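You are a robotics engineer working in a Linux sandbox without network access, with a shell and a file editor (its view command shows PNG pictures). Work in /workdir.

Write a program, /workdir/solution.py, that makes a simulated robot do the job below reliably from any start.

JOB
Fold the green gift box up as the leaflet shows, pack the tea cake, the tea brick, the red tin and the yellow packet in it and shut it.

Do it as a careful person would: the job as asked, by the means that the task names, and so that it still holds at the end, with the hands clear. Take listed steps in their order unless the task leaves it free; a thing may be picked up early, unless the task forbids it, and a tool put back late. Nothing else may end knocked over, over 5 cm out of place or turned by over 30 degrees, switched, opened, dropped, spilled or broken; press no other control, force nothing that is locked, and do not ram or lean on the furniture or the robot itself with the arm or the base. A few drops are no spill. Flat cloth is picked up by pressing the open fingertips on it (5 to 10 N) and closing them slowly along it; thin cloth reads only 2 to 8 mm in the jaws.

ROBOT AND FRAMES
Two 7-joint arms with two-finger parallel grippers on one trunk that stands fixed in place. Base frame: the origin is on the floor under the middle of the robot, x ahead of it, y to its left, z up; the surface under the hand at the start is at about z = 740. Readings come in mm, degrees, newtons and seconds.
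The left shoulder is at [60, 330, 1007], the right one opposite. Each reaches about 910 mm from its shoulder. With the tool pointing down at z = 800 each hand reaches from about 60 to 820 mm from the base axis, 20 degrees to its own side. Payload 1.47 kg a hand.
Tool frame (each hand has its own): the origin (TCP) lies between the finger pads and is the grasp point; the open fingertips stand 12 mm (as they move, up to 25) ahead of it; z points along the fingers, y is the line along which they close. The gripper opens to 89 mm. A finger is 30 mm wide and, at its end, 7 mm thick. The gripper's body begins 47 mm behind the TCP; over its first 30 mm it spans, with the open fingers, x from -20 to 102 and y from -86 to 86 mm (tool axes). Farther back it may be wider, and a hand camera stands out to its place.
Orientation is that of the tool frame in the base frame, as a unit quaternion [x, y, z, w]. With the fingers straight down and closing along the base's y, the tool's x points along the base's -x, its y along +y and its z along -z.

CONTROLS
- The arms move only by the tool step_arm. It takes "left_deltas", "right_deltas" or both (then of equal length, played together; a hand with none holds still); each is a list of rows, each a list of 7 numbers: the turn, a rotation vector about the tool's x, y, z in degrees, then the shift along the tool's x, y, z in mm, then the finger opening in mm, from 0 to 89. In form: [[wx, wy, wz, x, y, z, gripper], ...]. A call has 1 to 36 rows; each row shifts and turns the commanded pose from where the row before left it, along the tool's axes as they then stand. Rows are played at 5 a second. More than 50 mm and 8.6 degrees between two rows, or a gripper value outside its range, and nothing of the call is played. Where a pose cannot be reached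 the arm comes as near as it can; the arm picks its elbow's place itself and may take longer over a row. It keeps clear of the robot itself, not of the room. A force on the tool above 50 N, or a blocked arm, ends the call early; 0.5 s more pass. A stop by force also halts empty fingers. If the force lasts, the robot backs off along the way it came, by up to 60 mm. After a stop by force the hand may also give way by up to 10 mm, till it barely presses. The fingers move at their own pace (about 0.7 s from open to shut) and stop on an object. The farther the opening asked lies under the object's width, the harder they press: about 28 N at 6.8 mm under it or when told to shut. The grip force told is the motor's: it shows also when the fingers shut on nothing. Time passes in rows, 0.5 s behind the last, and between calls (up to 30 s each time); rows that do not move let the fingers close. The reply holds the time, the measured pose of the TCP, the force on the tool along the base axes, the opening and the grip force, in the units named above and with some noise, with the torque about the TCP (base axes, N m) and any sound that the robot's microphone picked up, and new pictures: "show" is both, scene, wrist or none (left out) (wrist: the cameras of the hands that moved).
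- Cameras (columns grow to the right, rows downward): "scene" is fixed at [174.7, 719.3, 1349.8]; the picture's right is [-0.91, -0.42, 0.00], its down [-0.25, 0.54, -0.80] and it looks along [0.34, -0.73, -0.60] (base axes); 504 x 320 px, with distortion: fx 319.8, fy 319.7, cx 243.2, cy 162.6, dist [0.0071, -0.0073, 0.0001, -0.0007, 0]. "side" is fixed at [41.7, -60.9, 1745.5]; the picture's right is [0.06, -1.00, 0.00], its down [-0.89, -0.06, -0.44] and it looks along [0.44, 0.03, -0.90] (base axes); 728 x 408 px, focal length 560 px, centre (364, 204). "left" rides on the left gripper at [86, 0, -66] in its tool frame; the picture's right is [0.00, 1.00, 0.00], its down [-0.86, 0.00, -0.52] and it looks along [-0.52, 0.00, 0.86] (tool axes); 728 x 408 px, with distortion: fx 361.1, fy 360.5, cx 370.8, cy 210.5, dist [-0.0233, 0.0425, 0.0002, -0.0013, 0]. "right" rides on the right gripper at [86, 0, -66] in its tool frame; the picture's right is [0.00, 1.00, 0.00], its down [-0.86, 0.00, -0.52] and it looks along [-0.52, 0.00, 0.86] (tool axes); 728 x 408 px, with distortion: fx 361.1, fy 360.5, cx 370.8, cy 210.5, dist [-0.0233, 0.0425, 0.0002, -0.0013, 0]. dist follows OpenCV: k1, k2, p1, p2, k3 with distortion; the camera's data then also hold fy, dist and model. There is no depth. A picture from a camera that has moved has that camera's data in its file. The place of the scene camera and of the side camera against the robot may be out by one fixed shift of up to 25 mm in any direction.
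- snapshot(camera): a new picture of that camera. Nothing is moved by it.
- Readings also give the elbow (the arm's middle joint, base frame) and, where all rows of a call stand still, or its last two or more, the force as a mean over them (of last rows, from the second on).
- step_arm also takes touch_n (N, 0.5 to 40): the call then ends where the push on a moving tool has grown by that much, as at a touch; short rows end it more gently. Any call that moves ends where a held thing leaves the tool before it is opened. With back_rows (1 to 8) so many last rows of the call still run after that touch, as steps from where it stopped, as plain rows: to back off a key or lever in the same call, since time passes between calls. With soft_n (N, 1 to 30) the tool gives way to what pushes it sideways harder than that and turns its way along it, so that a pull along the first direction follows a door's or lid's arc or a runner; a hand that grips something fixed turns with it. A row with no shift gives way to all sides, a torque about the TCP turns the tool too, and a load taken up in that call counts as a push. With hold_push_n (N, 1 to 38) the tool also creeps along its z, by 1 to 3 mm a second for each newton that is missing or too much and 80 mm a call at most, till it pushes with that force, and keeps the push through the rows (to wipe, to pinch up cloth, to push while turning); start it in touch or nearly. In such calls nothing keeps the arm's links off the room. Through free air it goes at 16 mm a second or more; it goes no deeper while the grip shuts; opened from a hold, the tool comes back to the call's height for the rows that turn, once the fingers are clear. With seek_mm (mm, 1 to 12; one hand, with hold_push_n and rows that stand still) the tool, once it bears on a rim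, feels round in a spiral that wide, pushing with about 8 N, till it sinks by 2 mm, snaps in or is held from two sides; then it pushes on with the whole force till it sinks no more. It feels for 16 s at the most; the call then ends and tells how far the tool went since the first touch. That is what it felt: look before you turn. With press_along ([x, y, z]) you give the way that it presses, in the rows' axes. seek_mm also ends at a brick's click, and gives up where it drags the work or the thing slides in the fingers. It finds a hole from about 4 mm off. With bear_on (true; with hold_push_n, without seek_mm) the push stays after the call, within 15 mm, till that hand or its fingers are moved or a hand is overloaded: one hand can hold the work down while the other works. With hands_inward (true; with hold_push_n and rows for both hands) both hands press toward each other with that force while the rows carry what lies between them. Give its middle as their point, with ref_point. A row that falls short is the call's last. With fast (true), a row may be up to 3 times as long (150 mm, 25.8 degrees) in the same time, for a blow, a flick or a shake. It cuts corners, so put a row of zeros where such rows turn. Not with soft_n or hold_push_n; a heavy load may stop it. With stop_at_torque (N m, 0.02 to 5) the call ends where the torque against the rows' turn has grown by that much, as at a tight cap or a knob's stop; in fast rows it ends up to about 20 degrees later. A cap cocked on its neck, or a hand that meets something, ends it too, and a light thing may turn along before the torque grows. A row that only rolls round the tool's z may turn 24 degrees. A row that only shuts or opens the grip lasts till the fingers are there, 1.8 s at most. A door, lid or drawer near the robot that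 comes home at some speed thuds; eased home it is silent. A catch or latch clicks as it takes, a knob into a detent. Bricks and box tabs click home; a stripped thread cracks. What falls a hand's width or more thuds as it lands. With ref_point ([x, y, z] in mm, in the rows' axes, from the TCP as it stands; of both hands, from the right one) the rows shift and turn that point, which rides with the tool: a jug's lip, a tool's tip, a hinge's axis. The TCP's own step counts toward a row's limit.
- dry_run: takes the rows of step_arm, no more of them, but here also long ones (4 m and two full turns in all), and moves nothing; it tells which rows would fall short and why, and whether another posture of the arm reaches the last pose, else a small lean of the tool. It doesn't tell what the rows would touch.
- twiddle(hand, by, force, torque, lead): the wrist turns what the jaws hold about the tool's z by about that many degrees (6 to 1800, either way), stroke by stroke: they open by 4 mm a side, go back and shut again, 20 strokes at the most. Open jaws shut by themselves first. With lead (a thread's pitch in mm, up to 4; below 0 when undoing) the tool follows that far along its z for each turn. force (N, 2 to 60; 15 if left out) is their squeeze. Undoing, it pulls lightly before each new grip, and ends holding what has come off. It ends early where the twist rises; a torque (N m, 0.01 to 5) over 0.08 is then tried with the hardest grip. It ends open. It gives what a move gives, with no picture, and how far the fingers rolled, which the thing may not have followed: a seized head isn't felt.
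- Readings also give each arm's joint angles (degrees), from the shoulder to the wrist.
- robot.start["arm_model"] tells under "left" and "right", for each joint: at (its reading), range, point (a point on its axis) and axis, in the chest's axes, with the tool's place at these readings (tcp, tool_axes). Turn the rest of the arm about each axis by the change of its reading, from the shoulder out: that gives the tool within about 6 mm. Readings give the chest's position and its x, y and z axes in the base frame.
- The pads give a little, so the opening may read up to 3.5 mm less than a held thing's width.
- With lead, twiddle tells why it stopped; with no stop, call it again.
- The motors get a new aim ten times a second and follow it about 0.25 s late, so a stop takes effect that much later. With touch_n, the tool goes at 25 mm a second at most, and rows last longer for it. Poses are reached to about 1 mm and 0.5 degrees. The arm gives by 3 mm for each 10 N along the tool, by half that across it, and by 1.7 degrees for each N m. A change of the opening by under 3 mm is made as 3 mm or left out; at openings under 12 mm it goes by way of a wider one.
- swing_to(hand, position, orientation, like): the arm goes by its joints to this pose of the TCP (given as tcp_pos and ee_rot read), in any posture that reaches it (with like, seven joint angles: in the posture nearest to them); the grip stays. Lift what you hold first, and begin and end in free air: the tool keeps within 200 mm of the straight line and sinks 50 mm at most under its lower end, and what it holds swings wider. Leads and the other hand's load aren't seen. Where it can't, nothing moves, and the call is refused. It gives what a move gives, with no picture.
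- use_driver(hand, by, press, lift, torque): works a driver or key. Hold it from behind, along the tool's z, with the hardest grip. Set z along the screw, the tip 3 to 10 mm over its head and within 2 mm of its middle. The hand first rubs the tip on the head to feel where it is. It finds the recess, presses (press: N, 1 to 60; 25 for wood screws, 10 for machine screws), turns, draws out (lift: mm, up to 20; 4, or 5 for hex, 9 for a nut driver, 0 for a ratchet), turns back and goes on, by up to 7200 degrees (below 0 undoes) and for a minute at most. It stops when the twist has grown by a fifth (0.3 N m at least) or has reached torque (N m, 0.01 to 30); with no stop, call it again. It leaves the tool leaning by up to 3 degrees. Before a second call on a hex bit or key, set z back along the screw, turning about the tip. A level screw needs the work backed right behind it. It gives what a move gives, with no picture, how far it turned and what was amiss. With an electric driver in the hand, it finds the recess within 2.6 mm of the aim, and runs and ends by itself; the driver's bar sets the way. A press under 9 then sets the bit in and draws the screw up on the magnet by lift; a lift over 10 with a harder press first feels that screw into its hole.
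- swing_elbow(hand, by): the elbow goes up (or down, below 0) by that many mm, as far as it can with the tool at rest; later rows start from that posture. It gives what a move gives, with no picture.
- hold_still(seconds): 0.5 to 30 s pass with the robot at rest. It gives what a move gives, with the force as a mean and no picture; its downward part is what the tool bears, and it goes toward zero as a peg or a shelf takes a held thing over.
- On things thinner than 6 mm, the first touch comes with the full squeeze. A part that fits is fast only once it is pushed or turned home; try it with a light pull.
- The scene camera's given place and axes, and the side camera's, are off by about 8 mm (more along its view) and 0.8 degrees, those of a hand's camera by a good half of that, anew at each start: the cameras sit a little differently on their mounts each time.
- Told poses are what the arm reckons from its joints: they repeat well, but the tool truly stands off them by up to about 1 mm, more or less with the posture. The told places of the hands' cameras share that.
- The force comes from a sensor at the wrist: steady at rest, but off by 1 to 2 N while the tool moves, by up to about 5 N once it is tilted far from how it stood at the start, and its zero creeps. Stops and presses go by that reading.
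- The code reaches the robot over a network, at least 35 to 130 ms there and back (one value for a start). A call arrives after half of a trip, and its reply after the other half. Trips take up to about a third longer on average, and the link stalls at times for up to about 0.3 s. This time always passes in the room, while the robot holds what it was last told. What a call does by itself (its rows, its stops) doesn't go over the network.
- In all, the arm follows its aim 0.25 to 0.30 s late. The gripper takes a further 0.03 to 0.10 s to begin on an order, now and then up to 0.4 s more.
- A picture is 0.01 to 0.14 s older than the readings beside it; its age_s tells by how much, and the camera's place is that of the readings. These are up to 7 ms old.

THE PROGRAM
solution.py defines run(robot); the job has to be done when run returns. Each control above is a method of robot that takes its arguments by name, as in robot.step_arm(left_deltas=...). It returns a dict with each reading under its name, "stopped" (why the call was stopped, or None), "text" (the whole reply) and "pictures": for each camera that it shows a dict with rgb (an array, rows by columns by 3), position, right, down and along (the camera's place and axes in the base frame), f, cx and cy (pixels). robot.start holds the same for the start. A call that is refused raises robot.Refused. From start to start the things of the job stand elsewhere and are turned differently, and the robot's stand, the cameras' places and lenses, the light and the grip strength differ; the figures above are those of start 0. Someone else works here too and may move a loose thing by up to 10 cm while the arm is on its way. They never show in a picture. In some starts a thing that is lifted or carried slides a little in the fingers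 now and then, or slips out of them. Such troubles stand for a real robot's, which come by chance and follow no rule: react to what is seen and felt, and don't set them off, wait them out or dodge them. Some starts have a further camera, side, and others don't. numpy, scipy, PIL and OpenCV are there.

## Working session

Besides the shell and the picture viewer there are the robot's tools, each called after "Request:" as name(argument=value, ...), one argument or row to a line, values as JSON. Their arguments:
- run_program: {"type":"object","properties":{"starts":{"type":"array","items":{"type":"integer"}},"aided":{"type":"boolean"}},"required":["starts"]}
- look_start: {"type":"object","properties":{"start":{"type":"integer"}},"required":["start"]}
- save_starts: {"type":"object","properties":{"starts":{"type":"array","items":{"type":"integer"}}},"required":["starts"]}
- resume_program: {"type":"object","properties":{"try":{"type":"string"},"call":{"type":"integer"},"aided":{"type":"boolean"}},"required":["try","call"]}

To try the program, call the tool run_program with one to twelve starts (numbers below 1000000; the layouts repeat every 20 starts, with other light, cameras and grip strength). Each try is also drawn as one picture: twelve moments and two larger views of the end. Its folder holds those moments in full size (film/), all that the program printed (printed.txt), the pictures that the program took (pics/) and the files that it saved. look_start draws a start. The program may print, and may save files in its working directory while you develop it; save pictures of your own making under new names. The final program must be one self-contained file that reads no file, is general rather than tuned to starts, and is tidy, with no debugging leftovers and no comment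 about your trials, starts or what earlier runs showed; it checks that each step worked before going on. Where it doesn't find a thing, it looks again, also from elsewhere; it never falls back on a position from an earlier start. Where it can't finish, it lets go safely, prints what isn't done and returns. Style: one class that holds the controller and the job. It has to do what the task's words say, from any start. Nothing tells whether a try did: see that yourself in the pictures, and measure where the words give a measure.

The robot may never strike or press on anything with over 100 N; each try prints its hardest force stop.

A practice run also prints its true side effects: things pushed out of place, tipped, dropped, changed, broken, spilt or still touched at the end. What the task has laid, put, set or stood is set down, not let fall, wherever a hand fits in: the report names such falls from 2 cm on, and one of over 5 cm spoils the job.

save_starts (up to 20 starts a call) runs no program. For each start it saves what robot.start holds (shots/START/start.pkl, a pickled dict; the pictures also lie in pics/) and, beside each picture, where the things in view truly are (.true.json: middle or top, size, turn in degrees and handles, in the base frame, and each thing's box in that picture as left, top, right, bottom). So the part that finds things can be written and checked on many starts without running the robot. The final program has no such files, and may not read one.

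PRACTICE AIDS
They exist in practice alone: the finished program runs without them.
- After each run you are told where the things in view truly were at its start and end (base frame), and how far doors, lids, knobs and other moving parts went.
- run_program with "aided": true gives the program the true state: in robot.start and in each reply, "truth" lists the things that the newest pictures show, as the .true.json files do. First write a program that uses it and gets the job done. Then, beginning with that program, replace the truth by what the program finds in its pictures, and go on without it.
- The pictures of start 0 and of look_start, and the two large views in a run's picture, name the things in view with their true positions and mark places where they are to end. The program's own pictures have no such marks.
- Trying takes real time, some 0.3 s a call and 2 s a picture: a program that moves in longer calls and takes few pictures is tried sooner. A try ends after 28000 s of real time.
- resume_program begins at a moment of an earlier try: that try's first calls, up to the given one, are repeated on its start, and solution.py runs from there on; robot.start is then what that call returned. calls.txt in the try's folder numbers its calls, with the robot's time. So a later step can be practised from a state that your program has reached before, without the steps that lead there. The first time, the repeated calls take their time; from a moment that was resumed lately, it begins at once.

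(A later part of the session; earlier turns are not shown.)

```bash
cd /workdir; cat src/24_vision.py src/25_see.py
```

```text
    # ---- pictures

    def sight(self, hand):
        """Takes a picture with a hand's camera."""
        picture = self.robot.snapshot(camera=hand)["pictures"][hand]
        lens = np.array([[picture["f"], 0, picture["cx"]], [0, picture.get("fy", picture["f"]), picture["cy"]], [0, 0, 1]])
        rgb = cv2.undistort(np.ascontiguousarray(picture["rgb"]), lens, np.array(picture.get("dist", [0] * 5), float)).astype(np.float32)
        if hand not in self.tints:
            lit = rgb[rgb.sum(axis=2) > 120]
            by_warmth = lit[np.argsort(lit[:, 0] / (lit[:, 1] + 1))]
            self.tints[hand] = (WOOD / np.median(by_warmth[len(lit) * 5 // 10:len(lit) * 9 // 10], axis=0)).astype(np.float32)
        rgb *= self.tints[hand]
        sight = Sight(hand, rgb, None, lens, np.array(picture["position"], float),
                      np.column_stack([picture["right"], picture["down"], picture["along"]]))
        hidden = (rgb.max(axis=2) < np.where(self.covered(sight, hand), 45, 4)) | self.covered(sight, OTHER[hand])
        return sight._replace(clear=cv2.erode(np.float32(~hidden), np.ones((7, 7)), borderValue=0))

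    def covered(self, sight, hand):
        """The part of a picture that an arm may cover."""
        mask = np.zeros(sight.rgb.shape[:2], np.uint8)
        middles, radii = self.spheres(hand, self.joints(hand)[None], self.gap[hand])
        for point, radius in zip(self.in_camera(sight, middles[0]), radii):
            if point[2] > radius:
                cv2.circle(mask, np.round(self.pixels(sight, point)).astype(int).tolist(), int(1.3 * radius * sight.lens[0, 0] / point[2]), 1, -1)
        return mask > 0

    def in_camera(self, sight, points, mount=None):
        """Points of the base frame in a camera's frame; a mount is the camera's shift and turn from its told place."""
        mount = self.mounts[sight.hand] if mount is None else mount
        return ((points - sight.place) @ sight.axes - mount[:3]) @ Rotation.from_rotvec(mount[3:], degrees=True).as_matrix()

    @staticmethod
    def pixels(sight, points):
        return points[..., :2] / np.maximum(points[..., 2:], 1) * np.diag(sight.lens)[:2] + sight.lens[:2, 2]

    def coloured(self, sights, colour, points):
        """How much of a colour the pictures show at a grid of points; nearer cameras count more."""
        amount, weight = 0, 1e-3
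        for sight in sights:
            seen = self.in_camera(sight, points)
            where = self.pixels(sight, seen).astype(np.float32)
            worth = cv2.remap(sight.clear, where, None, cv2.INTER_LINEAR) * (400 / np.maximum(seen[..., 2], 100)) ** 4
            amount, weight = amount + worth * colour(cv2.remap(sight.rgb, where, None, cv2.INTER_LINEAR)), weight + worth
        return (amount / weight).astype(np.float32)

    def search(self, sights, colour, pattern, size, heights, headings, middle=(600, 0), extent=(450, 700), grain=2.0):
        """Looks within so far of a spot for a pattern of a size, whose colour shows at all these heights over the table."""
        xs, ys = (np.arange(at - far, at + far, grain) for at, far in zip(middle, extent))
        amount = np.min([self.coloured(sights, colour, np.stack(np.broadcast_arrays(xs[:, None], ys, self.table + height), axis=-1))
                         for height in heights], axis=0)
        best = Match(-1, None, 0)
        across = grain * np.arange(-int(size / grain), int(size / grain) + 1)
        for heading in headings:
            inside, outside = pattern(across[:, None] * cosd(heading) + across * sind(heading), across * cosd(heading) - across[:, None] * sind(heading))
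            scores = cv2.filter2D(amount, -1, (inside / inside.sum() - outside / outside.sum()).astype(np.float32), borderType=cv2.BORDER_CONSTANT)
            i, j = np.unravel_index(scores.argmax(), scores.shape)
            if scores[i, j] > best.score:
                best = Match(float(scores[i, j]), np.array([xs[i], ys[j]]), float(heading))
        return best

    @staticmethod
    def faces(folds):
        """Each panel's corners on its inner and its outer face (box frame) with the creases at these angles, the lowest first."""
        frames, faces = {"floor": (np.eye(3), np.zeros(3))}, {}
        for name, (parent, outline) in PANELS.items():
            corners = np.c_[outline, np.full(len(outline), CARD / 2)]
            if parent:
                (axes, shift), bent = frames[parent], turn(corners[0] - corners[-1], folds[name])
                frames[name] = axes @ bent, shift + axes @ (corners[0] - bent @ corners[0])
            axes, shift = frames[name]
            faces[name] = corners @ axes.T + shift + np.array([1, -1])[:, None, None] * CARD / 2 * axes[:, 2]
        return dict(sorted(faces.items(), key=lambda item: item[1][..., 2].mean()))

    def placed(self, points, values):
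        """Points of the box in the base frame, with the box where the values have it."""
        return points @ turn(Z, values["yaw"]).T + [values["x"], values["y"], self.table]

    def drawn(self, sight, shrink, values):
        """How green each pixel of a shrunk picture would be; the card's cut edges are not green."""
        faces = self.faces(values)
        mount = np.array([values.get(i, known) for i, known in enumerate(self.mounts[sight.hand])])
        points = self.in_camera(sight, self.placed(np.vstack([pair.reshape(-1, 3) for pair in faces.values()]), values), mount)
        pixels = np.round(16 * np.clip((self.pixels(sight, points) + 0.5) * 3 / shrink - 0.5, -1e5, 1e5)).astype(np.int32)
        size = np.array(sight.clear.shape) // shrink
        image, first = np.zeros(3 * size, np.uint8), 0
        for name, pair in faces.items():
            inner, outer = slice(first, first + len(pair[0])), slice(first + len(pair[0]), first + 2 * len(pair[0]))
            first = outer.stop
            near, far = (inner, outer) if (points[outer][0] - points[inner][0]) @ points[inner][0] > 0 else (outer, inner)
            if pair[..., 2].max() > 2 * CARD:
                cv2.fillPoly(image, [pixels[far]], 255 * (name in ("front", "top", "inner", "back", "lid")), shift=4)
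            cv2.fillPoly(image, [pixels[near]], 255, shift=4)
        return cv2.resize(image, size[::-1].tolist(), interpolation=cv2.INTER_AREA).astype(np.float32) / 255

    def without_teas(self, sight, values):
        """Where a picture is clear and shows neither a tea nor, once packing has begun, the inside of the box."""
        clear, cube = sight.clear.copy(), np.array(list(product((-1, 1), (-1, 1), (0, 1))))
        blocks = [cube * [30, 30, 24] + [*seen.spot, self.table] for seen in self.teas.values()]
        if self.set_down:
            blocks.append(self.placed(cube * [72, 68, 24], values))
        for points in (self.in_camera(sight, block) for block in blocks):
            if points[:, 2].min() > 30:
                cv2.fillConvexPoly(clear, cv2.convexHull(np.round(self.pixels(sight, points)).astype(np.int32)), 0)
        return clear

    @staticmethod
    def shrunk(image, shrink):
        rows, columns = np.array(image.shape) // shrink
        return cv2.resize(image[:rows * shrink, :columns * shrink], (int(columns), int(rows)), interpolation=cv2.INTER_AREA)

    def comparer(self, sights, shrink, about):
        """A function that tells, pixel by pixel, how the box as some values describe it differs from the shrunk pictures."""
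        seen = [(self.shrunk(greenness(sight.rgb) * clear, shrink), self.shrunk(clear, shrink))
                for sight in sights for clear in [self.without_teas(sight, about)]]
        return lambda values: np.concatenate([cv2.GaussianBlur(self.drawn(sight, shrink, values) * clear - green, (0, 0), 1).ravel()
                                              for sight, (green, clear) in zip(sights, seen)])

    def belief(self):
        return {"x": self.origin[0], "y": self.origin[1], "yaw": self.yaw, **self.folds}

    def believe(self, values):
        self.origin, self.yaw = np.array([values["x"], values["y"]]), values["yaw"]
        self.folds = {name: values[name] for name in self.folds}
        self.corners = np.vstack([np.linspace(inner, np.roll(inner, 1, axis=0), 4, endpoint=False).reshape(-1, 3)
                                  for inner, _ in self.faces(self.folds).values()])

    def expect(self, folds):
        self.believe({**self.belief(), **folds})

    def fitted(self, sights, values, doubts, shrinks):
        """Adjusts the values that are in doubt (by so much each) till the box looks as in the pictures."""
        names, doubt = list(doubts), np.array(list(doubts.values()), float)
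        nudge = np.array([{"x": 0.6, "y": 0.6, "yaw": 0.2, 0: 0.6, 1: 0.6, 2: 1, 3: 0.1, 4: 0.1, 5: 0.15}.get(name, 1.2) for name in names])
        first = numbers = np.array([values[name] for name in names], float)
        for shrink in shrinks:
            compare = self.comparer(sights, shrink, {**values, **dict(zip(names, numbers))})

            def misses(numbers):
                return compare({**values, **dict(zip(names, numbers))})

            for _ in range(3 if shrink < 8 else 8):
                slopes = np.array([(misses(numbers + step) - misses(numbers - step)) / (2 * step.sum()) for step in np.diag(nudge * shrink)])
                change = np.linalg.solve(slopes @ slopes.T * shrink + np.diag(doubt ** -2),
                                         slopes @ misses(numbers) * shrink + (numbers - first) / doubt ** 2)
                numbers = numbers - change
                if np.abs(change / nudge).max() < 0.4 * shrink:
                    break
        return {**values, **dict(zip(names, numbers))}

    def likeliest(self, sights, values, grid, shrink):
        """Tries every combination of some values on a grid, and keeps the one that looks most as in the pictures."""
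        compare = self.comparer(sights, shrink, values)
        return min(({**values, **dict(zip(grid, numbers))} for numbers in product(*grid.values())), key=lambda tried:
                   shrink * (compare(tried) ** 2).sum() + sum(abs(tried[name] - values[name]) for name in grid) / 20)

    def misfit(self, sights, values):
        """The share of the box's picture, with the green that adjoins it and a margin, that is not as the values have it."""
        near = []
        for sight in sights:
            drawn = self.drawn(sight, 2, values) > 0.5
            _, patches = cv2.connectedComponents((drawn | (self.shrunk(greenness(sight.rgb) * sight.clear, 2) > 0.8)).astype(np.uint8))
            near.append(cv2.dilate(np.isin(patches, patches[drawn]).astype(np.float32), np.ones((9, 9))).ravel())
        return (self.comparer(sights, 2, values)(values) ** 2 * np.concatenate(near)).sum() / (np.sum(near) + 1)

    # ---- looking

    def view(self, hand, target, roll=0.0, sideways=25.0, distance=350.0, alone=True):
        """Brings a hand's camera over a spot on the table (base frame); the hand is rolled and leans to its own side."""
        side, ways = 1 if hand == "left" else -1, []
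        for handicap, forward in zip(range(0, 10, 2), (-8, 0, 10, 20, 30)):
            axes = turn(Z, -self.yaw) @ turn(X, -side * sideways) @ turn(Y, -forward) @ aim(-Z, turn(Z, side * roll) @ -X)
            ways.append((handicap, [Pose(self.to_box([*target, self.table]) + axes @ [0.23 * distance, 0, -distance], axes, 89)]))
        self.travel(self.best_plan(ways, [hand], [False])[0], alone)

    def overview(self, x, y):
        """Pictures from high over the table, so far ahead and so far to either side."""
        for hand, side in zip(HANDS, (1, -1)):
            self.view(hand, (x, side * y), 0, 0, 400, hand == HANDS[0])
        return [self.sight(hand) for hand in HANDS]

    def box_middle(self):
        return self.to_base((self.corners.min(axis=0) + self.corners.max(axis=0)) / 2)[:2]

    def box_sights(self, roll=0.0):
        for hand in HANDS:
            self.view(hand, self.box_middle(), roll, alone=hand == HANDS[0])
        return [self.sight(hand) for hand in HANDS]

    def note_leaflet(self, sights):
        seen = self.search(sights, whiteness, leaflet_pattern, 290, [CARD], range(-40, 41, 2), (750, 0), (400, 600), 4)
        if seen.score > (0.7 if self.leaflet else 0.4):
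            self.leaflet = seen

    def note_teas(self, sights):
        """Follows the teas outside the box that someone has moved."""
        for tea in TEAS:
            if tea.name in self.teas and not self.set_down.get(tea.name):
                seen = self.spotted(tea, sights, self.teas[tea.name].spot, (140, 140))
                if seen and np.linalg.norm(seen.spot - self.teas[tea.name].spot) > 25:
                    self.teas[tea.name] = seen

    def survey(self):
        """Finds the blank, the leaflet, the table's edge and height and the teas, and learns how the cameras sit."""
        for x, y in OVERVIEWS:
            sights = self.overview(x, y)
            blank = self.search(sights, greenness, blank_pattern, 380, [CARD], range(0, 360, 5), grain=5)
            if blank.score < 0.5:
                continue
            self.expect({"x": blank.spot[0], "y": blank.spot[1], "yaw": blank.heading})
            for hand, roll in product(HANDS, (-70, 70)):
                self.view(hand, self.box_middle(), roll, 10)
                sights.append(self.sight(hand))
            self.note_leaflet(sights)
            self.feel_table()
            if self.calibrate(sights):
                self.note_leaflet(sights)
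                self.table_edge = self.search(sights, woodness, edge_pattern, 510, [0], [0], (300, 0), (250, 500), 4).spot[0]
                self.teas = {tea.name: seen for tea in TEAS for seen in [self.spotted(tea, sights)] if seen}
                log("survey", self.table, self.table_edge, self.leaflet, self.mounts) #D
                return self.look()
        raise Failure("the flat gift box was not found")

    def feel_table(self):
        """Learns the table's height from a touch on the box's floor."""
        plan, (over, down) = self.best_plan([(lean / 3, [self.pressing(CARD * Z, turn(Z, -self.yaw) @ -X, lean, lift) for lift in (30, 0)])
                                             for lean in (0, 12, 24)])
        hand = self.travel(plan)
        if self.move(hand, [down._replace(tip=down.tip - 25 * Z)], step=3, touch_n=4):
            raise Failure("the table was not felt")
        self.table += self.pose(hand, aimed=False).tip[2] - down.tip[2]
        self.let_go(hand)

    def calibrate(self, sights):
        """Learns each camera's mount from its pictures of the flat blank; tells whether they all agree."""
        turned = self.to_base([0, 136, 0])
        for start in (self.belief(), {**self.belief(), "x": turned[0], "y": turned[1], "yaw": self.yaw + 180}):
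            misfits = []
            for hand in HANDS:
                own = [sight for sight in sights if sight.hand == hand]
                start = self.fitted(own, {**start, **dict.fromkeys(MOUNT_DOUBT, 0)}, {**PLACE_DOUBT, **MOUNT_DOUBT}, (8, 4, 2, 1))
                self.mounts[hand] = np.array([start[i] for i in MOUNT_DOUBT])
                misfits.append(self.misfit(own, start))
            log("calibrate %.4f %.4f" % tuple(misfits)) #D
            if max(misfits) < 0.01:
                self.believe(start)
                return True
        return False

    @staticmethod
    def any_angles(creases):
        return dict.fromkeys(creases, range(-45 if creases[0].endswith("ear") else 0, 121, 5 * len(creases)))

    def measure(self, sights, values, doubtful):
        """Fits the box to the pictures; each group of doubtful creases may be bent by any amount."""
        values = self.fitted(sights, values, PLACE_DOUBT, (8, 4))
        for _ in range(2):
            for group in doubtful:
                values = self.likeliest(sights, values, self.any_angles(group), 2 if len(group) == 1 else 4)
            values = self.fitted(sights, values, {**PLACE_DOUBT, **{name: 10 for group in doubtful for name in group}}, (4, 2))
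        return self.fitted(sights, values, {**PLACE_DOUBT, **{name: 3 for name in self.folds if values[name] and name not in self.locked}}, (1,))

    def recognised(self, sights, doubtful):
        """The values that fit the pictures best; the search widens till the box looks as in them."""
        before, found = self.belief(), []
        shapes = [self.any_angles(group) for group in doubtful]
        around = {name: before[name] + np.arange(-3, 4) * step for name, step in (("x", 35), ("y", 35), ("yaw", 12))}
        for grids, unsure in (([], []), (shapes, []), ([around], []), ([*shapes, around], [[name] for name in self.folds])):
            values = before
            for grid in grids:
                values = self.likeliest(sights, values, grid, 8)
            found.append(self.measure(sights, values, doubtful + unsure))
            if self.misfit(sights, found[-1]) < 0.015:
                break
        log("searches", len(found)) if len(found) > 1 else 0 #D
        return min(found, key=lambda values: self.misfit(sights, values))

    def look(self, *doubtful):
        """Measures where the box stands, how far its creases are bent and where the teas in sight are."""
        for roll in (0, 50, -40):
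            sights = self.box_sights(roll)
            values = self.recognised(sights, [group for group in doubtful if group[0] not in self.locked])
            self.compare_truth("look", sights, values) #D
            if self.misfit(sights, values) < 0.05:
                self.believe(values)
                self.note_leaflet(sights)
                self.note_teas(sights)
                self.sights = sights
                self.dump() #D
                return
        raise Failure("the box can't be made out")

    def confirm(self, hand):
        """Makes sure, from where a hand hovers, that the box still stands about where it was seen, and follows a small shift.

        One close picture can mislead, so each alarm, which leads to a proper look, widens what passes for the same step.
        """
        sights = [self.sight(hand)]
        values = self.fitted(sights, self.belief(), {"x": 3, "y": 3, "yaw": 1}, (8, 4, 2))
        self.compare_truth("hover", sights, values) #D
        near = np.array([*self.pose(hand).tip[:2], 0])
        shift, misfit = np.linalg.norm(self.placed(near, values) - self.to_base(near)), self.misfit(sights, values)
        if max(shift / 14, misfit / 0.08) > 1 + self.alarms:
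            self.alarms += 1
            raise Failure("the box seems to have moved")
        if shift > 4 and misfit < 0.012:
            self.believe(values)

    def on_card(self, spot):
        x, y, _ = self.to_box([*spot, 0])
        return abs(x) < 72 and -75 < y < 275

    def spotted(self, tea, sights, middle=(540, 0), extent=(360, 700), grain=2.0):
        """Where the pictures show a tea, on the table or on the card; None if they don't."""
        near = max(middle[0] - extent[0], self.table_edge - 10)
        middle, extent = ((near + middle[0] + extent[0]) / 2, middle[1]), ((middle[0] + extent[0] - near) / 2, extent[1])
        for colour, pattern, heights, period, least, needs_card in tea.signs:
            seen = self.search(sights, colour, pattern, 48, heights, np.arange(0, period, 4 * grain), middle, extent, grain)
            if seen.score > least and seen.spot[0] > self.table_edge + 12 and (not needs_card or self.on_card(seen.spot)):
                self.compare_tea(tea, seen, least) #D
                return seen
        return None

    def find_tea(self, tea):
        """Looks all over the table for a tea."""
        for overview in (None, *OVERVIEWS):
            seen = self.spotted(tea, self.overview(*overview) if overview else self.box_sights())
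            if seen:
                return seen
        raise Failure(f"the {tea.name} was not found")
```

```bash
cd /workdir; cat src/28_hold.py src/30_fold.py
```

```text
    # ---- holding and sliding the box

    @staticmethod
    def pressing(spot, away, lean, lift=0.0, gap=60):
        """Open fingertips on the card at a spot, or so high over it, with the hand leaning one way."""
        return Pose(spot + (15 * sind(lean) + lift) * Z, aim(-cosd(lean) * Z - sind(lean) * away, away), gap)

    def press(self, hand, down, force):
        """Sets a hovering hand on the card and pushes with a force (box frame)."""
        self.move(hand, [down._replace(tip=down.tip + 8 * Z)], step=25)
        self.move(hand, [down._replace(tip=down.tip + lift) for lift in (3 * Z, self.give(hand, force))], step=4)
        if self.state["stopped"] or self.force(hand)[2] < -0.4 * force[2]:
            self.rep('no press', [hand], []) #D
            raise Failure("the box is not under the hand as it should be")
        lacking = force + self.force(hand)
        if np.linalg.norm(lacking) > 4:
            self.shift(hand, self.give(hand, lacking), step=2)
        self.rep('press', [hand], []) #D

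    def hold_down(self, choices, force, gap=60):
        """One hand presses the card to the table while the other goes to its work; gives that hand and its way's label.

        A choice holds a spot to press on, the way that the hand may lean and the other hand's ways.
        """
        (holder, worker), (down, label) = self.best_pair([
            ([(self.pressing(spot, away, lean, 0, gap), [self.pressing(spot, away, lean, lift, gap) for lift in (70, 0)])
              for lean in (15, 30, 0)], ways) for spot, away, ways in choices])
        self.confirm(self.travel(holder))
        self.press(holder.hand, down, force)
        self.confirm(self.travel(worker, alone=False))
        return worker.hand, label

    def let_go(self, hand):
        now = self.pose(hand, aimed=False)
        self.move(hand, [now, Pose(now.tip + 70 * Z, now.axes, min(now.gap + 4, 89))], step=25)

    def slid(self, points, slide, share=1.0):
        """Where points of the box come to (base frame) when it is slid by x and y and turned about its middle."""
        middle = self.to_base([0, 68, 0])
        return (self.to_base(points) - middle) @ turn(Z, share * slide[2]).T + middle + share * np.array([*slide[:2], 0])

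    def best_slide(self):
        """The least slide that brings every flap within easy reach and clear of the leaflet, with the box on the table."""
        edges = np.array([flap.crease + flap.length * flap.out for flap in (*SIDES, *WINGS, TUCK, INNER)]
                         + [(x, y, 0) for x in (-125, 125) for y in (-115, 115)])
        body = np.array([(x, y, 0) for x in (-85, 85) for y in (-85, 240)])
        shoulders = np.array([self.chain[hand]["points"][0, :2] for hand in HANDS])

        def cost(slide):
            points = self.slid(edges, slide)
            reach = np.linalg.norm(points[:, None, :2] - shoulders, axis=2).min(axis=1)
            faults = [reach.max() - 665, 300 - reach.min(), 235 - points[:, 0].min(), 55 - self.from_leaflet(points).min(),
                      3 * (abs(wrap(self.yaw + slide[2], 180)) - 28), 2 * (self.table_edge + 15 - self.slid(body, slide)[:, 0].min())]
            return 10 * np.maximum(faults, 0).sum() + np.hypot(*slide[:2]) + 4 * abs(slide[2]) + 120 * any(slide)

        return min(product(range(-210, 100, 15), range(-60, 61, 30), range(-30, 31, 5)), key=cost)

    def slide_box(self, slide):
        """Slides the blank under both hands."""
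        toward = turn(Z, -self.yaw) @ -X

        def way(y, lean):
            down = self.pressing(np.array([0, y, CARD]) + 25 * toward, toward, lean)
            return [down._replace(tip=down.tip + 70 * Z)] + [
                Pose(self.to_box(self.slid(down.tip, slide, share)), turn(Z, share * slide[2]) @ down.axes, down.gap) for share in np.linspace(0, 1, 5)]

        plans, ways = self.best_pair([[[(way(y, lean),) * 2 for lean in (0, 12, 24)] for y in (-20, 205)]])
        for plan, way in zip(plans, ways):
            self.confirm(self.travel(plan, alone=plan is plans[0]))
            self.press(plan.hand, way[1], -12 * Z)
        self.move_both({plan.hand: [pose._replace(tip=pose.tip + self.give(plan.hand, -12 * Z)) for pose in way[2:]]
                        for plan, way in zip(plans, ways)}, step=8, swing=2)
        self.rep('slid', HANDS, []) #D
        for hand in HANDS:
            self.let_go(hand)
        origin = self.slid(np.zeros(3), slide)
        self.expect({"x": origin[0], "y": origin[1], "yaw": self.yaw + slide[2]})

    def leeway(self, spots, slide):
        """How far teas at these spots would be out of the way of the sliding blank, and of the fingers at its flaps."""
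        swept = np.vstack([self.slid(self.corners, slide, share) for share in np.linspace(0, 1, 8)])
        fingers = self.slid(np.array([flap.crease + (flap.length + 14) * flap.out + along * np.cross(flap.out, Z)
                                      for flap in (*SIDES, *WINGS, TUCK, INNER) for along in (-25, 0, 25)]), slide)
        return np.minimum(cdist(spots, swept[:, :2]).min(axis=1) - 42, cdist(spots, fingers[:, :2]).min(axis=1) - 52)

    def in_the_way(self, slide):
        return [tea for tea in TEAS if tea.name in self.teas and self.leeway([self.teas[tea.name].spot], slide)[0] < 0]

    def has_room(self):
        slide = self.best_slide()
        return not any(slide) and not self.in_the_way(slide)

    def make_room(self):
        """Sets teas aside that lie in the way, and slides the blank to where it can be folded."""
        slide = self.best_slide()
        log("slide", slide) #D
        for tea in self.in_the_way(slide):
            spots = self.teas[tea.name].spot + np.array(list(product(range(-200, 201, 10), repeat=2)))
            others = [seen.spot for name, seen in self.teas.items() if name != tea.name] + [self.box_middle()]
            spare = np.min([self.leeway(spots, slide) - 34, cdist(spots, others).min(axis=1) - 105, spots[:, 0] - self.table_edge - 70,
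                            560 - np.abs(spots[:, 1]), self.from_leaflet(np.c_[spots, np.full(len(spots), self.table)]) - 110], axis=0)
            aside = spots[np.argmin(cdist(spots, [self.teas[tea.name].spot])[:, 0] - 10 * np.minimum(spare, 0))]
            self.carry(tea, self.to_box([*aside, self.table]), self.corners[:, 2].max() + 25, [None])
        if any(slide):
            self.slide_box(slide)

    # ---- folding

    @staticmethod
    def at_edge(flap, angle, lean, gap, below=0.0, offset=0.0):
        """An open hand, leaning outward, whose outer finger meets a flap with its pad so far past the edge."""
        radial, normal = cosd(angle) * flap.out + sind(angle) * Z, cosd(angle) * Z - sind(angle) * flap.out
        along, across = -sind(lean) * flap.out - cosd(lean) * Z, cosd(lean) * flap.out - sind(lean) * Z
        edge = flap.crease + flap.length * radial - (1.5 if below else 0.7) * normal
        corner = edge + below * (along if angle + lean < 90 else -radial)
        return Pose(corner - across * gap / 2 + offset, aim(along, np.cross(flap.out, Z)), gap)

    def on_edge(self, hand, flap, angle, lean, gap, below, inward, upward):
        """The same, pushing toward the crease and round it with these forces."""
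        force = upward * (cosd(angle) * Z - sind(angle) * flap.out) - inward * (cosd(angle) * flap.out + sind(angle) * Z)
        return self.at_edge(flap, angle, lean, gap, below, self.give(hand, force) + 0.1 * (force @ flap.out) * flap.out)

    def outline(self, flap, steps):
        """The way points of some steps (see on_edge), after one above the flap's edge."""
        return [self.at_edge(flap, 0, 6, steps[0][2], 0, 15 * flap.out + 50 * Z)] + [self.at_edge(flap, *step[:4]) for step in steps]

    def pry(self, hand, flap, lift):
        """Pushes a finger's pad against a flat flap's edge and lifts it by the friction there, so that a finger fits under it.

        Gives the flap as it was felt to lie.
        """
        gap, (angle, lean, last_gap) = lift[0][2], lift[-1][:3]
        for push in (16, 18, 20):
            felt = flap
            self.move(hand, [self.at_edge(flap, 0, 6, gap, 0, 8 * flap.out + up * Z) for up in (4, 4, -1.5, -1.5)])
            self.move(hand, [self.at_edge(flap, 0, 6, gap, 0, -1.5 * Z)], step=4)
            for _ in range(3):
                self.move(hand, [self.on_edge(hand, felt, 0, 6, gap, 0, 16, -5)] * 3, step=4)
                self.rep('preload', [hand], []) #D
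                lacking = push - self.force(hand) @ flap.out
                felt = felt._replace(crease=felt.crease - np.clip(0.4 * lacking, -2, 4) * flap.out)
                if abs(lacking) < 2:
                    break
            self.move(hand, [self.on_edge(hand, felt, *step) for step in lift], step=3.5, swing=4)
            self.rep('first', [hand], [flap.name, 'front', 'top'][:1 + 2 * (flap.name == 'inner')]) #D
            self.rest(hand)
            laden = self.force(hand)
            self.move(hand, [self.on_edge(hand, felt, angle - 15, 0.6 * lean, last_gap, 0, 3, 0),
                             self.at_edge(felt, 0.45 * angle, 0.45 * lean, last_gap, 0, 13 * flap.out)], step=9)
            self.rest(hand)
            log('   laden', laden, self.force(hand)) #D
            if np.linalg.norm(laden - self.force(hand)) > 1.2:
                return felt
        raise Failure(f"the {flap.name} slips off the finger")

    @staticmethod
    def strokes(flap, lean):
        """Steps (see on_edge) that lift a flap off the table by its edge, and then bend it over by its face."""
        gap = min(flap.length + 8, 56)
        lift = [(0, np.degrees(3.6 / gap), gap, 0, 18, -2), (8, -3, gap, 0, 21, 2), (16, -2, gap + 4, 0, 24, 4),
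                (25, 3, gap + 4, 0, 21, 4), (35, 8, gap + 4, 0, 19, 4), (45, 13, gap + 4, 0, 18, 4)]
        # Beyond 140 degrees a side's ears bear on the floor, and it takes more force.
        bend = [(15, 6, gap, 10, 3, 0), (25, 8, gap, 10, 7, 2), (35, 10, 40, 10, 8, 4), (50, 12, 32, 10, 6, 4), (65, 12, 24, 10, 5, 3),
                *((angle, 12 + (lean - 12) * share, 17, 11 - share, 0, 4 + 2 * share + np.clip(angle - 140, 0, 5))
                  for angle, share in zip([*np.linspace(78, 124, 5), *np.linspace(132, flap.overfold, 3)], (0.2, 0.5, 0.8, *[1] * 5)))]
        return lift, bend

    def raise_flap(self, flap):
        """Holds the box down with one hand, while the other raises a flap and creases it, further if it sprang back too far."""
        def ways(offset):
            shifted = flap._replace(crease=flap.crease + offset, overfold=flap.overfold + 8 * (angle > 60))
            return [((shifted, lean), self.outline(shifted, sum(self.strokes(shifted, lean), []))) for lean in (16, 5, 27)]

        angle, middle, along = self.folds[flap.name], np.array([*flap.crease[:2], CARD]), np.cross(flap.out, Z)
        hand, (flap, lean) = self.hold_down([(middle - 115 * flap.out, -flap.out, ways(0))] + [
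            (middle - 98 * flap.out + 44 * way, way, ways(-24 * way)) for way in (along, -along)], 9 * flap.out - 38 * Z)
        lift, bend = self.strokes(flap, lean)
        bend = [step for step in bend if step[0] > min(angle, 70) - 25]
        if angle < 14:
            flap = self.pry(hand, flap, lift)
        self.move(hand, [self.at_edge(flap, *bend[0][:4], 10 * flap.out + up * Z) for up in (45, 0)[angle < 14:]], step=10)
        self.move(hand, [self.on_edge(hand, flap, *step) for step in bend[:-3]], step=6, swing=4)
        self.move(hand, [self.on_edge(hand, flap, *step) for step in bend[-3:]], step=1.5)
        self.rep('second', [hand], [flap.name]) #D
        self.state = self.robot.hold_still(seconds=8)
        self.move(hand, [self.at_edge(flap, *step[:4]) for step in bend[-4:-9:-1]], step=5)
        self.move(hand, [self.at_edge(flap, 66, 8, 30, 10, up * Z) for up in (0, 40)], step=12)
        self.let_go(OTHER[hand])
        self.expect({flap.name: 0.6 * flap.overfold})

    @staticmethod
    def ear_way(side, end, wall, ear):
        """Way points for shut fingers to push an ear in; side and end are signs along x and y, wall and ear the creases' angles."""
        up, inward = cosd(wall) * side * X + sind(wall) * Z, cosd(wall) * Z - sind(wall) * side * X

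        def pose(angle, clear=0.0, rise=0.0):
            along, normal = cosd(angle) * end * Y + sind(angle) * inward, cosd(angle) * inward - sind(angle) * end * Y
            roll = np.clip(angle, 45, 135) - 90
            facing = cosd(roll) * side * X + sind(roll) * end * Y
            tip = np.array([side * 86.5, end * 78.2, 1.5]) + 18 * up + 36 * along - (9 + clear) * normal
            return Pose(tip + rise * Z, aim(-Z, side * facing), 0)

        push = [pose(angle) for angle in np.linspace(0, EAR_OVERFOLD[end] + 8 * (ear > 60), 10)]
        return [pose(min(ear, 0), 26, 50), pose(min(ear, 0), 26), *push, pose(110), pose(76, 6), pose(76, 6, 55)]

    def fold_ears(self, end):
        """Turns in the two ears at the front (-1) or the back (1), as far as they aren't yet."""
        ears = {f"{name} {'back' if end > 0 else 'front'} ear": (side, self.folds[name + " side"]) for name, side in (("right", 1), ("left", -1))}
        ways = {name: self.ear_way(side, end, wall, self.folds[name]) for name, (side, wall) in ears.items() if not self.folded(name)}
        spots = [110] if end < 0 else [-105, 220] if self.folds["front"] < 10 else [220]
        hand, _ = self.hold_down([(np.array([0, y, CARD]), np.sign(y) * Y, [(None, sum(ways.values(), []))]) for y in spots], -22 * Z)
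        for name, way in ways.items():
            self.move(hand, way[:2])
            self.move(hand, way[2:-3], step=12)
            self.rep('over', [hand], [name]) #D
            self.state = self.robot.hold_still(seconds=6)
            self.move(hand, way[-3:], step=20)
            self.expect({name: 90})
        self.let_go(OTHER[hand])

    @staticmethod
    def forward_at(angle):
        """The way that a front panel points when it is raised by an angle."""
        return sind(angle) * Z - cosd(angle) * Y

    def over_wall(self, wall, gap, offset=0.0, lean=0.0):
        """Fingers, leaning inward, that reach down to just over the front wall's top crease, the outer pad on the card."""
        up = self.forward_at(90 + lean)
        tip = FRONT.crease + 47.1 * self.forward_at(wall) + 0.7 * up + max(gap - CARD, 0) / 2 * np.cross(up, X)
        return Pose(tip + offset, aim(-up, -X), gap)

    def rolling(self, wall, bend):
        """The inner finger pushes the inner wall with the edge of its pad, while the outer one backs the front wall.

        wall is the front wall's angle, bend that of the two creases along its top together.
        """
        lengths = (47.1, 6.7, np.interp(bend, [80, 110, 150], [24, 34, 43]), 4.5)
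        pad = FRONT.crease - 3 * (Y + Z) + sum(length * self.forward_at(wall + angle)
                                               for length, angle in zip(lengths, (0, min(0.8 * bend, 97), bend, bend - 90)))
        lean, inward = np.interp(bend, [60, 80, 98, 140], [10, 22, 22, 0]), self.forward_at(wall + 90)
        across = self.forward_at(180 - lean)
        gap = ((pad - FRONT.crease) @ inward + CARD / 2) / (across @ inward)
        return Pose(pad - gap / 2 * across, aim(self.forward_at(270 - lean), -X), gap)

    def squaring_way(self):
        """Way points for shut fingers to push both sides upright, which lean out after their ears were turned."""
        over = self.corners[:, 2].max() + 20
        return [Pose(np.array([side * x, -45, z]), aim(-Z, -X), 0) for side in (1, -1)
                for x, z in ((130, over), (130, 38), (112, 38), (103.5, 38), (103.5, 38), (103.5, 38), (120, 38), (120, over))]

    def creasing_ways(self, wall, bend):
        """Way points to get the fingers round the front wall's top, to pinch the card over it and to fold the wall down from there."""
        if wall + bend < 50:
            upright = 80
            enter = [self.at_edge(FRONT._replace(length=chord), angle, 12, 40, 11) for angle, chord in
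                     ((9, 108), (9, 97), (14, 94), (22, 92), (35, 90), (55, 89), (75, 89))] + [self.over_wall(58, 46, up * Z) for up in (30, 0)]
        else:
            upright = np.clip(100 - bend, 20, 80)
            outside = (self.corners[:, 1].min() - 12 - FRONT.crease[1] + 47.1 * cosd(upright)) * Y
            enter = [self.over_wall(upright, 70, outside + up * Z) for up in (80, 0)]
        pinch = [self.over_wall(upright, gap) for gap in (46, 46, 34, 24, 14, 0, 0, 0)]
        if upright < 80:
            pinch += [self.over_wall(angle, 0) for angle in np.linspace(upright, 80, 4)] + [self.over_wall(80, gap) for gap in (16, 16, 0, 0, 0)]
        crease = [self.over_wall(angle, 0, -inward * self.forward_at(angle), lean) for angle, lean, inward in
                  ((89, 0, 0), (89, 0, 0), (70, 0, 0), (55, 0, 1), (40, 3, 2), (25, 8, 3), (10, 18, 3), *[(10, 20, 3)] * 4, (28, 18, 0), (45, 16, 0))]
        return enter + pinch, crease

    def rolling_ways(self):
        """Way points to get behind the creased front wall, to push it up and to roll the inner wall down."""
        push = [self.rolling(*angles) for angles in ((45, 60), (58, 70), (70, 78), (80, 83), (87, 86))]
        behind = ([self.over_wall(45, 56, up * Z - 14 * Y, 6) for up in (0, 0, 65)]
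                  + [push[0]._replace(tip=push[0].tip - 25 * Y + up * Z) for up in (45, -5)])
        return behind, push, [self.rolling(*angles) for angles in ((88, 94), (88, 104), (88, 116), (89, 128), (90, 140), (90, 150))]

    @staticmethod
    def astride(gap, offset=0.0):
        """Fingers down at the foot of the upright front wall, the outer one on its outer face."""
        return Pose(np.array([0, -83.1 + max(gap, 10) / 2, 4.5]) + offset, aim(-Z, -X), gap)

    def roll_front(self):
        """Raises the front wall and rolls the inner wall down over the ears; gives the hand, which is then astride the two.

        The inner wall only gets over the ears if the wall's top crease gives first, so that one is broken in beforehand.
        """
        wall, bend = self.folds["front"], self.folds["top"] + self.folds["inner"]
        lift = [(angle, lean, 56, 0, push, 2 * (angle > 0)) for angle, lean, push in
                ((0, 3.7, 18), (6, -1, 20), (14, -1, 22), (25, 4, 22), (35, 9, 20), (45, 15, 20), (56, 22, 20))]
        square, pried = self.squaring_way(), self.outline(INNER, lift) if wall + bend < 50 else []
        (pinch, crease), (behind, push, roll) = self.creasing_ways(wall, bend), self.rolling_ways()
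        hand = self.hold_floor(square + pried + pinch + crease + behind + push + roll, -9 * Y - 36 * Z)
        names = ['front', 'top', 'inner', 'right side', 'left side', 'right front ear', 'left front ear'] #D
        self.move(hand, square + (pried or pinch)[:1], step=25)
        self.rep('square', [hand], names) #D
        if 2 * wall + bend < 14:
            self.pry(hand, INNER, lift)
        self.shift(OTHER[hand], self.give(OTHER[hand], 9 * Y + 10 * Z), step=2)
        self.move(hand, pinch, step=8)
        self.rep('pinch', [hand], names) #D
        self.move(hand, crease, step=5)
        self.move(hand, behind, step=20)
        self.rep('behind', [hand], names) #D
        self.move(hand, push, step=10)
        self.rep('up', [hand], names) #D
        if DEEP: #D
            for p in roll[:-1]: #D
                self.move(hand, [p], step=4); self.rep('r', [hand], names) #D
                if np.linalg.norm(self.force(hand)) > 14: break #D
        if not self.move(hand, roll[-1:] if DEEP else roll, step=4, touch_n=16):
            self.rep('jam', [hand], names) #D
            raise Failure("the inner wall catches on the ears")
        self.rep('roll', [hand], names) #D
        return hand

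    def hold_floor(self, way, force):
        return self.hold_down([(np.array([0, 45, CARD]), Y, [(None, way)])], force, 30)[0]

    def clamp(self, hand):
        """Pinches the inner wall to the front wall; while its tabs stick on the floor, the pinch is eased up and rocked."""
        self.shift(OTHER[hand], self.give(OTHER[hand], 6 * Y - 6 * Z), step=2)
        self.move(hand, [self.astride(gap) for gap in (26, 26, 20, 20, 14, 14, 0, 0, 0, 0)])
        for _ in range(4):
            self.rep('clamp', [hand], ['front', 'top', 'inner']) #D
            if self.width(hand) < 11:
                return
            self.move(hand, [self.astride(0, offset) for offset in (10 * Z, 10 * Z - 5 * Y, -5 * Y, 0, 0, 0)], step=2)
        raise Failure("the inner wall sticks on the floor")

    def fold_front(self):
        """Folds the inner wall down against the front wall, then presses on their top till both tabs have clicked home."""
        self.locked, self.clicks = {}, 0
        if self.folds["front"] < 78:
            hand = self.roll_front()
        else:
            way = [self.astride(56, up * Z - 4 * Y) for up in (80, 6)]
            hand = self.hold_floor(way, -26 * Z)
            self.move(hand, way, step=15)
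        self.clamp(hand)
        self.move(hand, [self.astride(30, up * Z - 10 * Y) for up in (3, 3, 60)], step=25)
        for x, force in ((0, 25), (48, 35), (-48, 35)):
            if self.clicks < 2:
                self.move(hand, [self.astride(0, x * X + 60 * Z)] * 4)
                self.press(hand, self.astride(0, x * X + 45.5 * Z), -force * Z)
                self.move(hand, [self.astride(0, x * X + 60 * Z)], step=10)
        self.rep('home %d' % self.clicks, [hand], ['front', 'top', 'inner']) #D
        self.let_go(OTHER[hand])
        self.locked = LOCKED
        self.expect(LOCKED)
```

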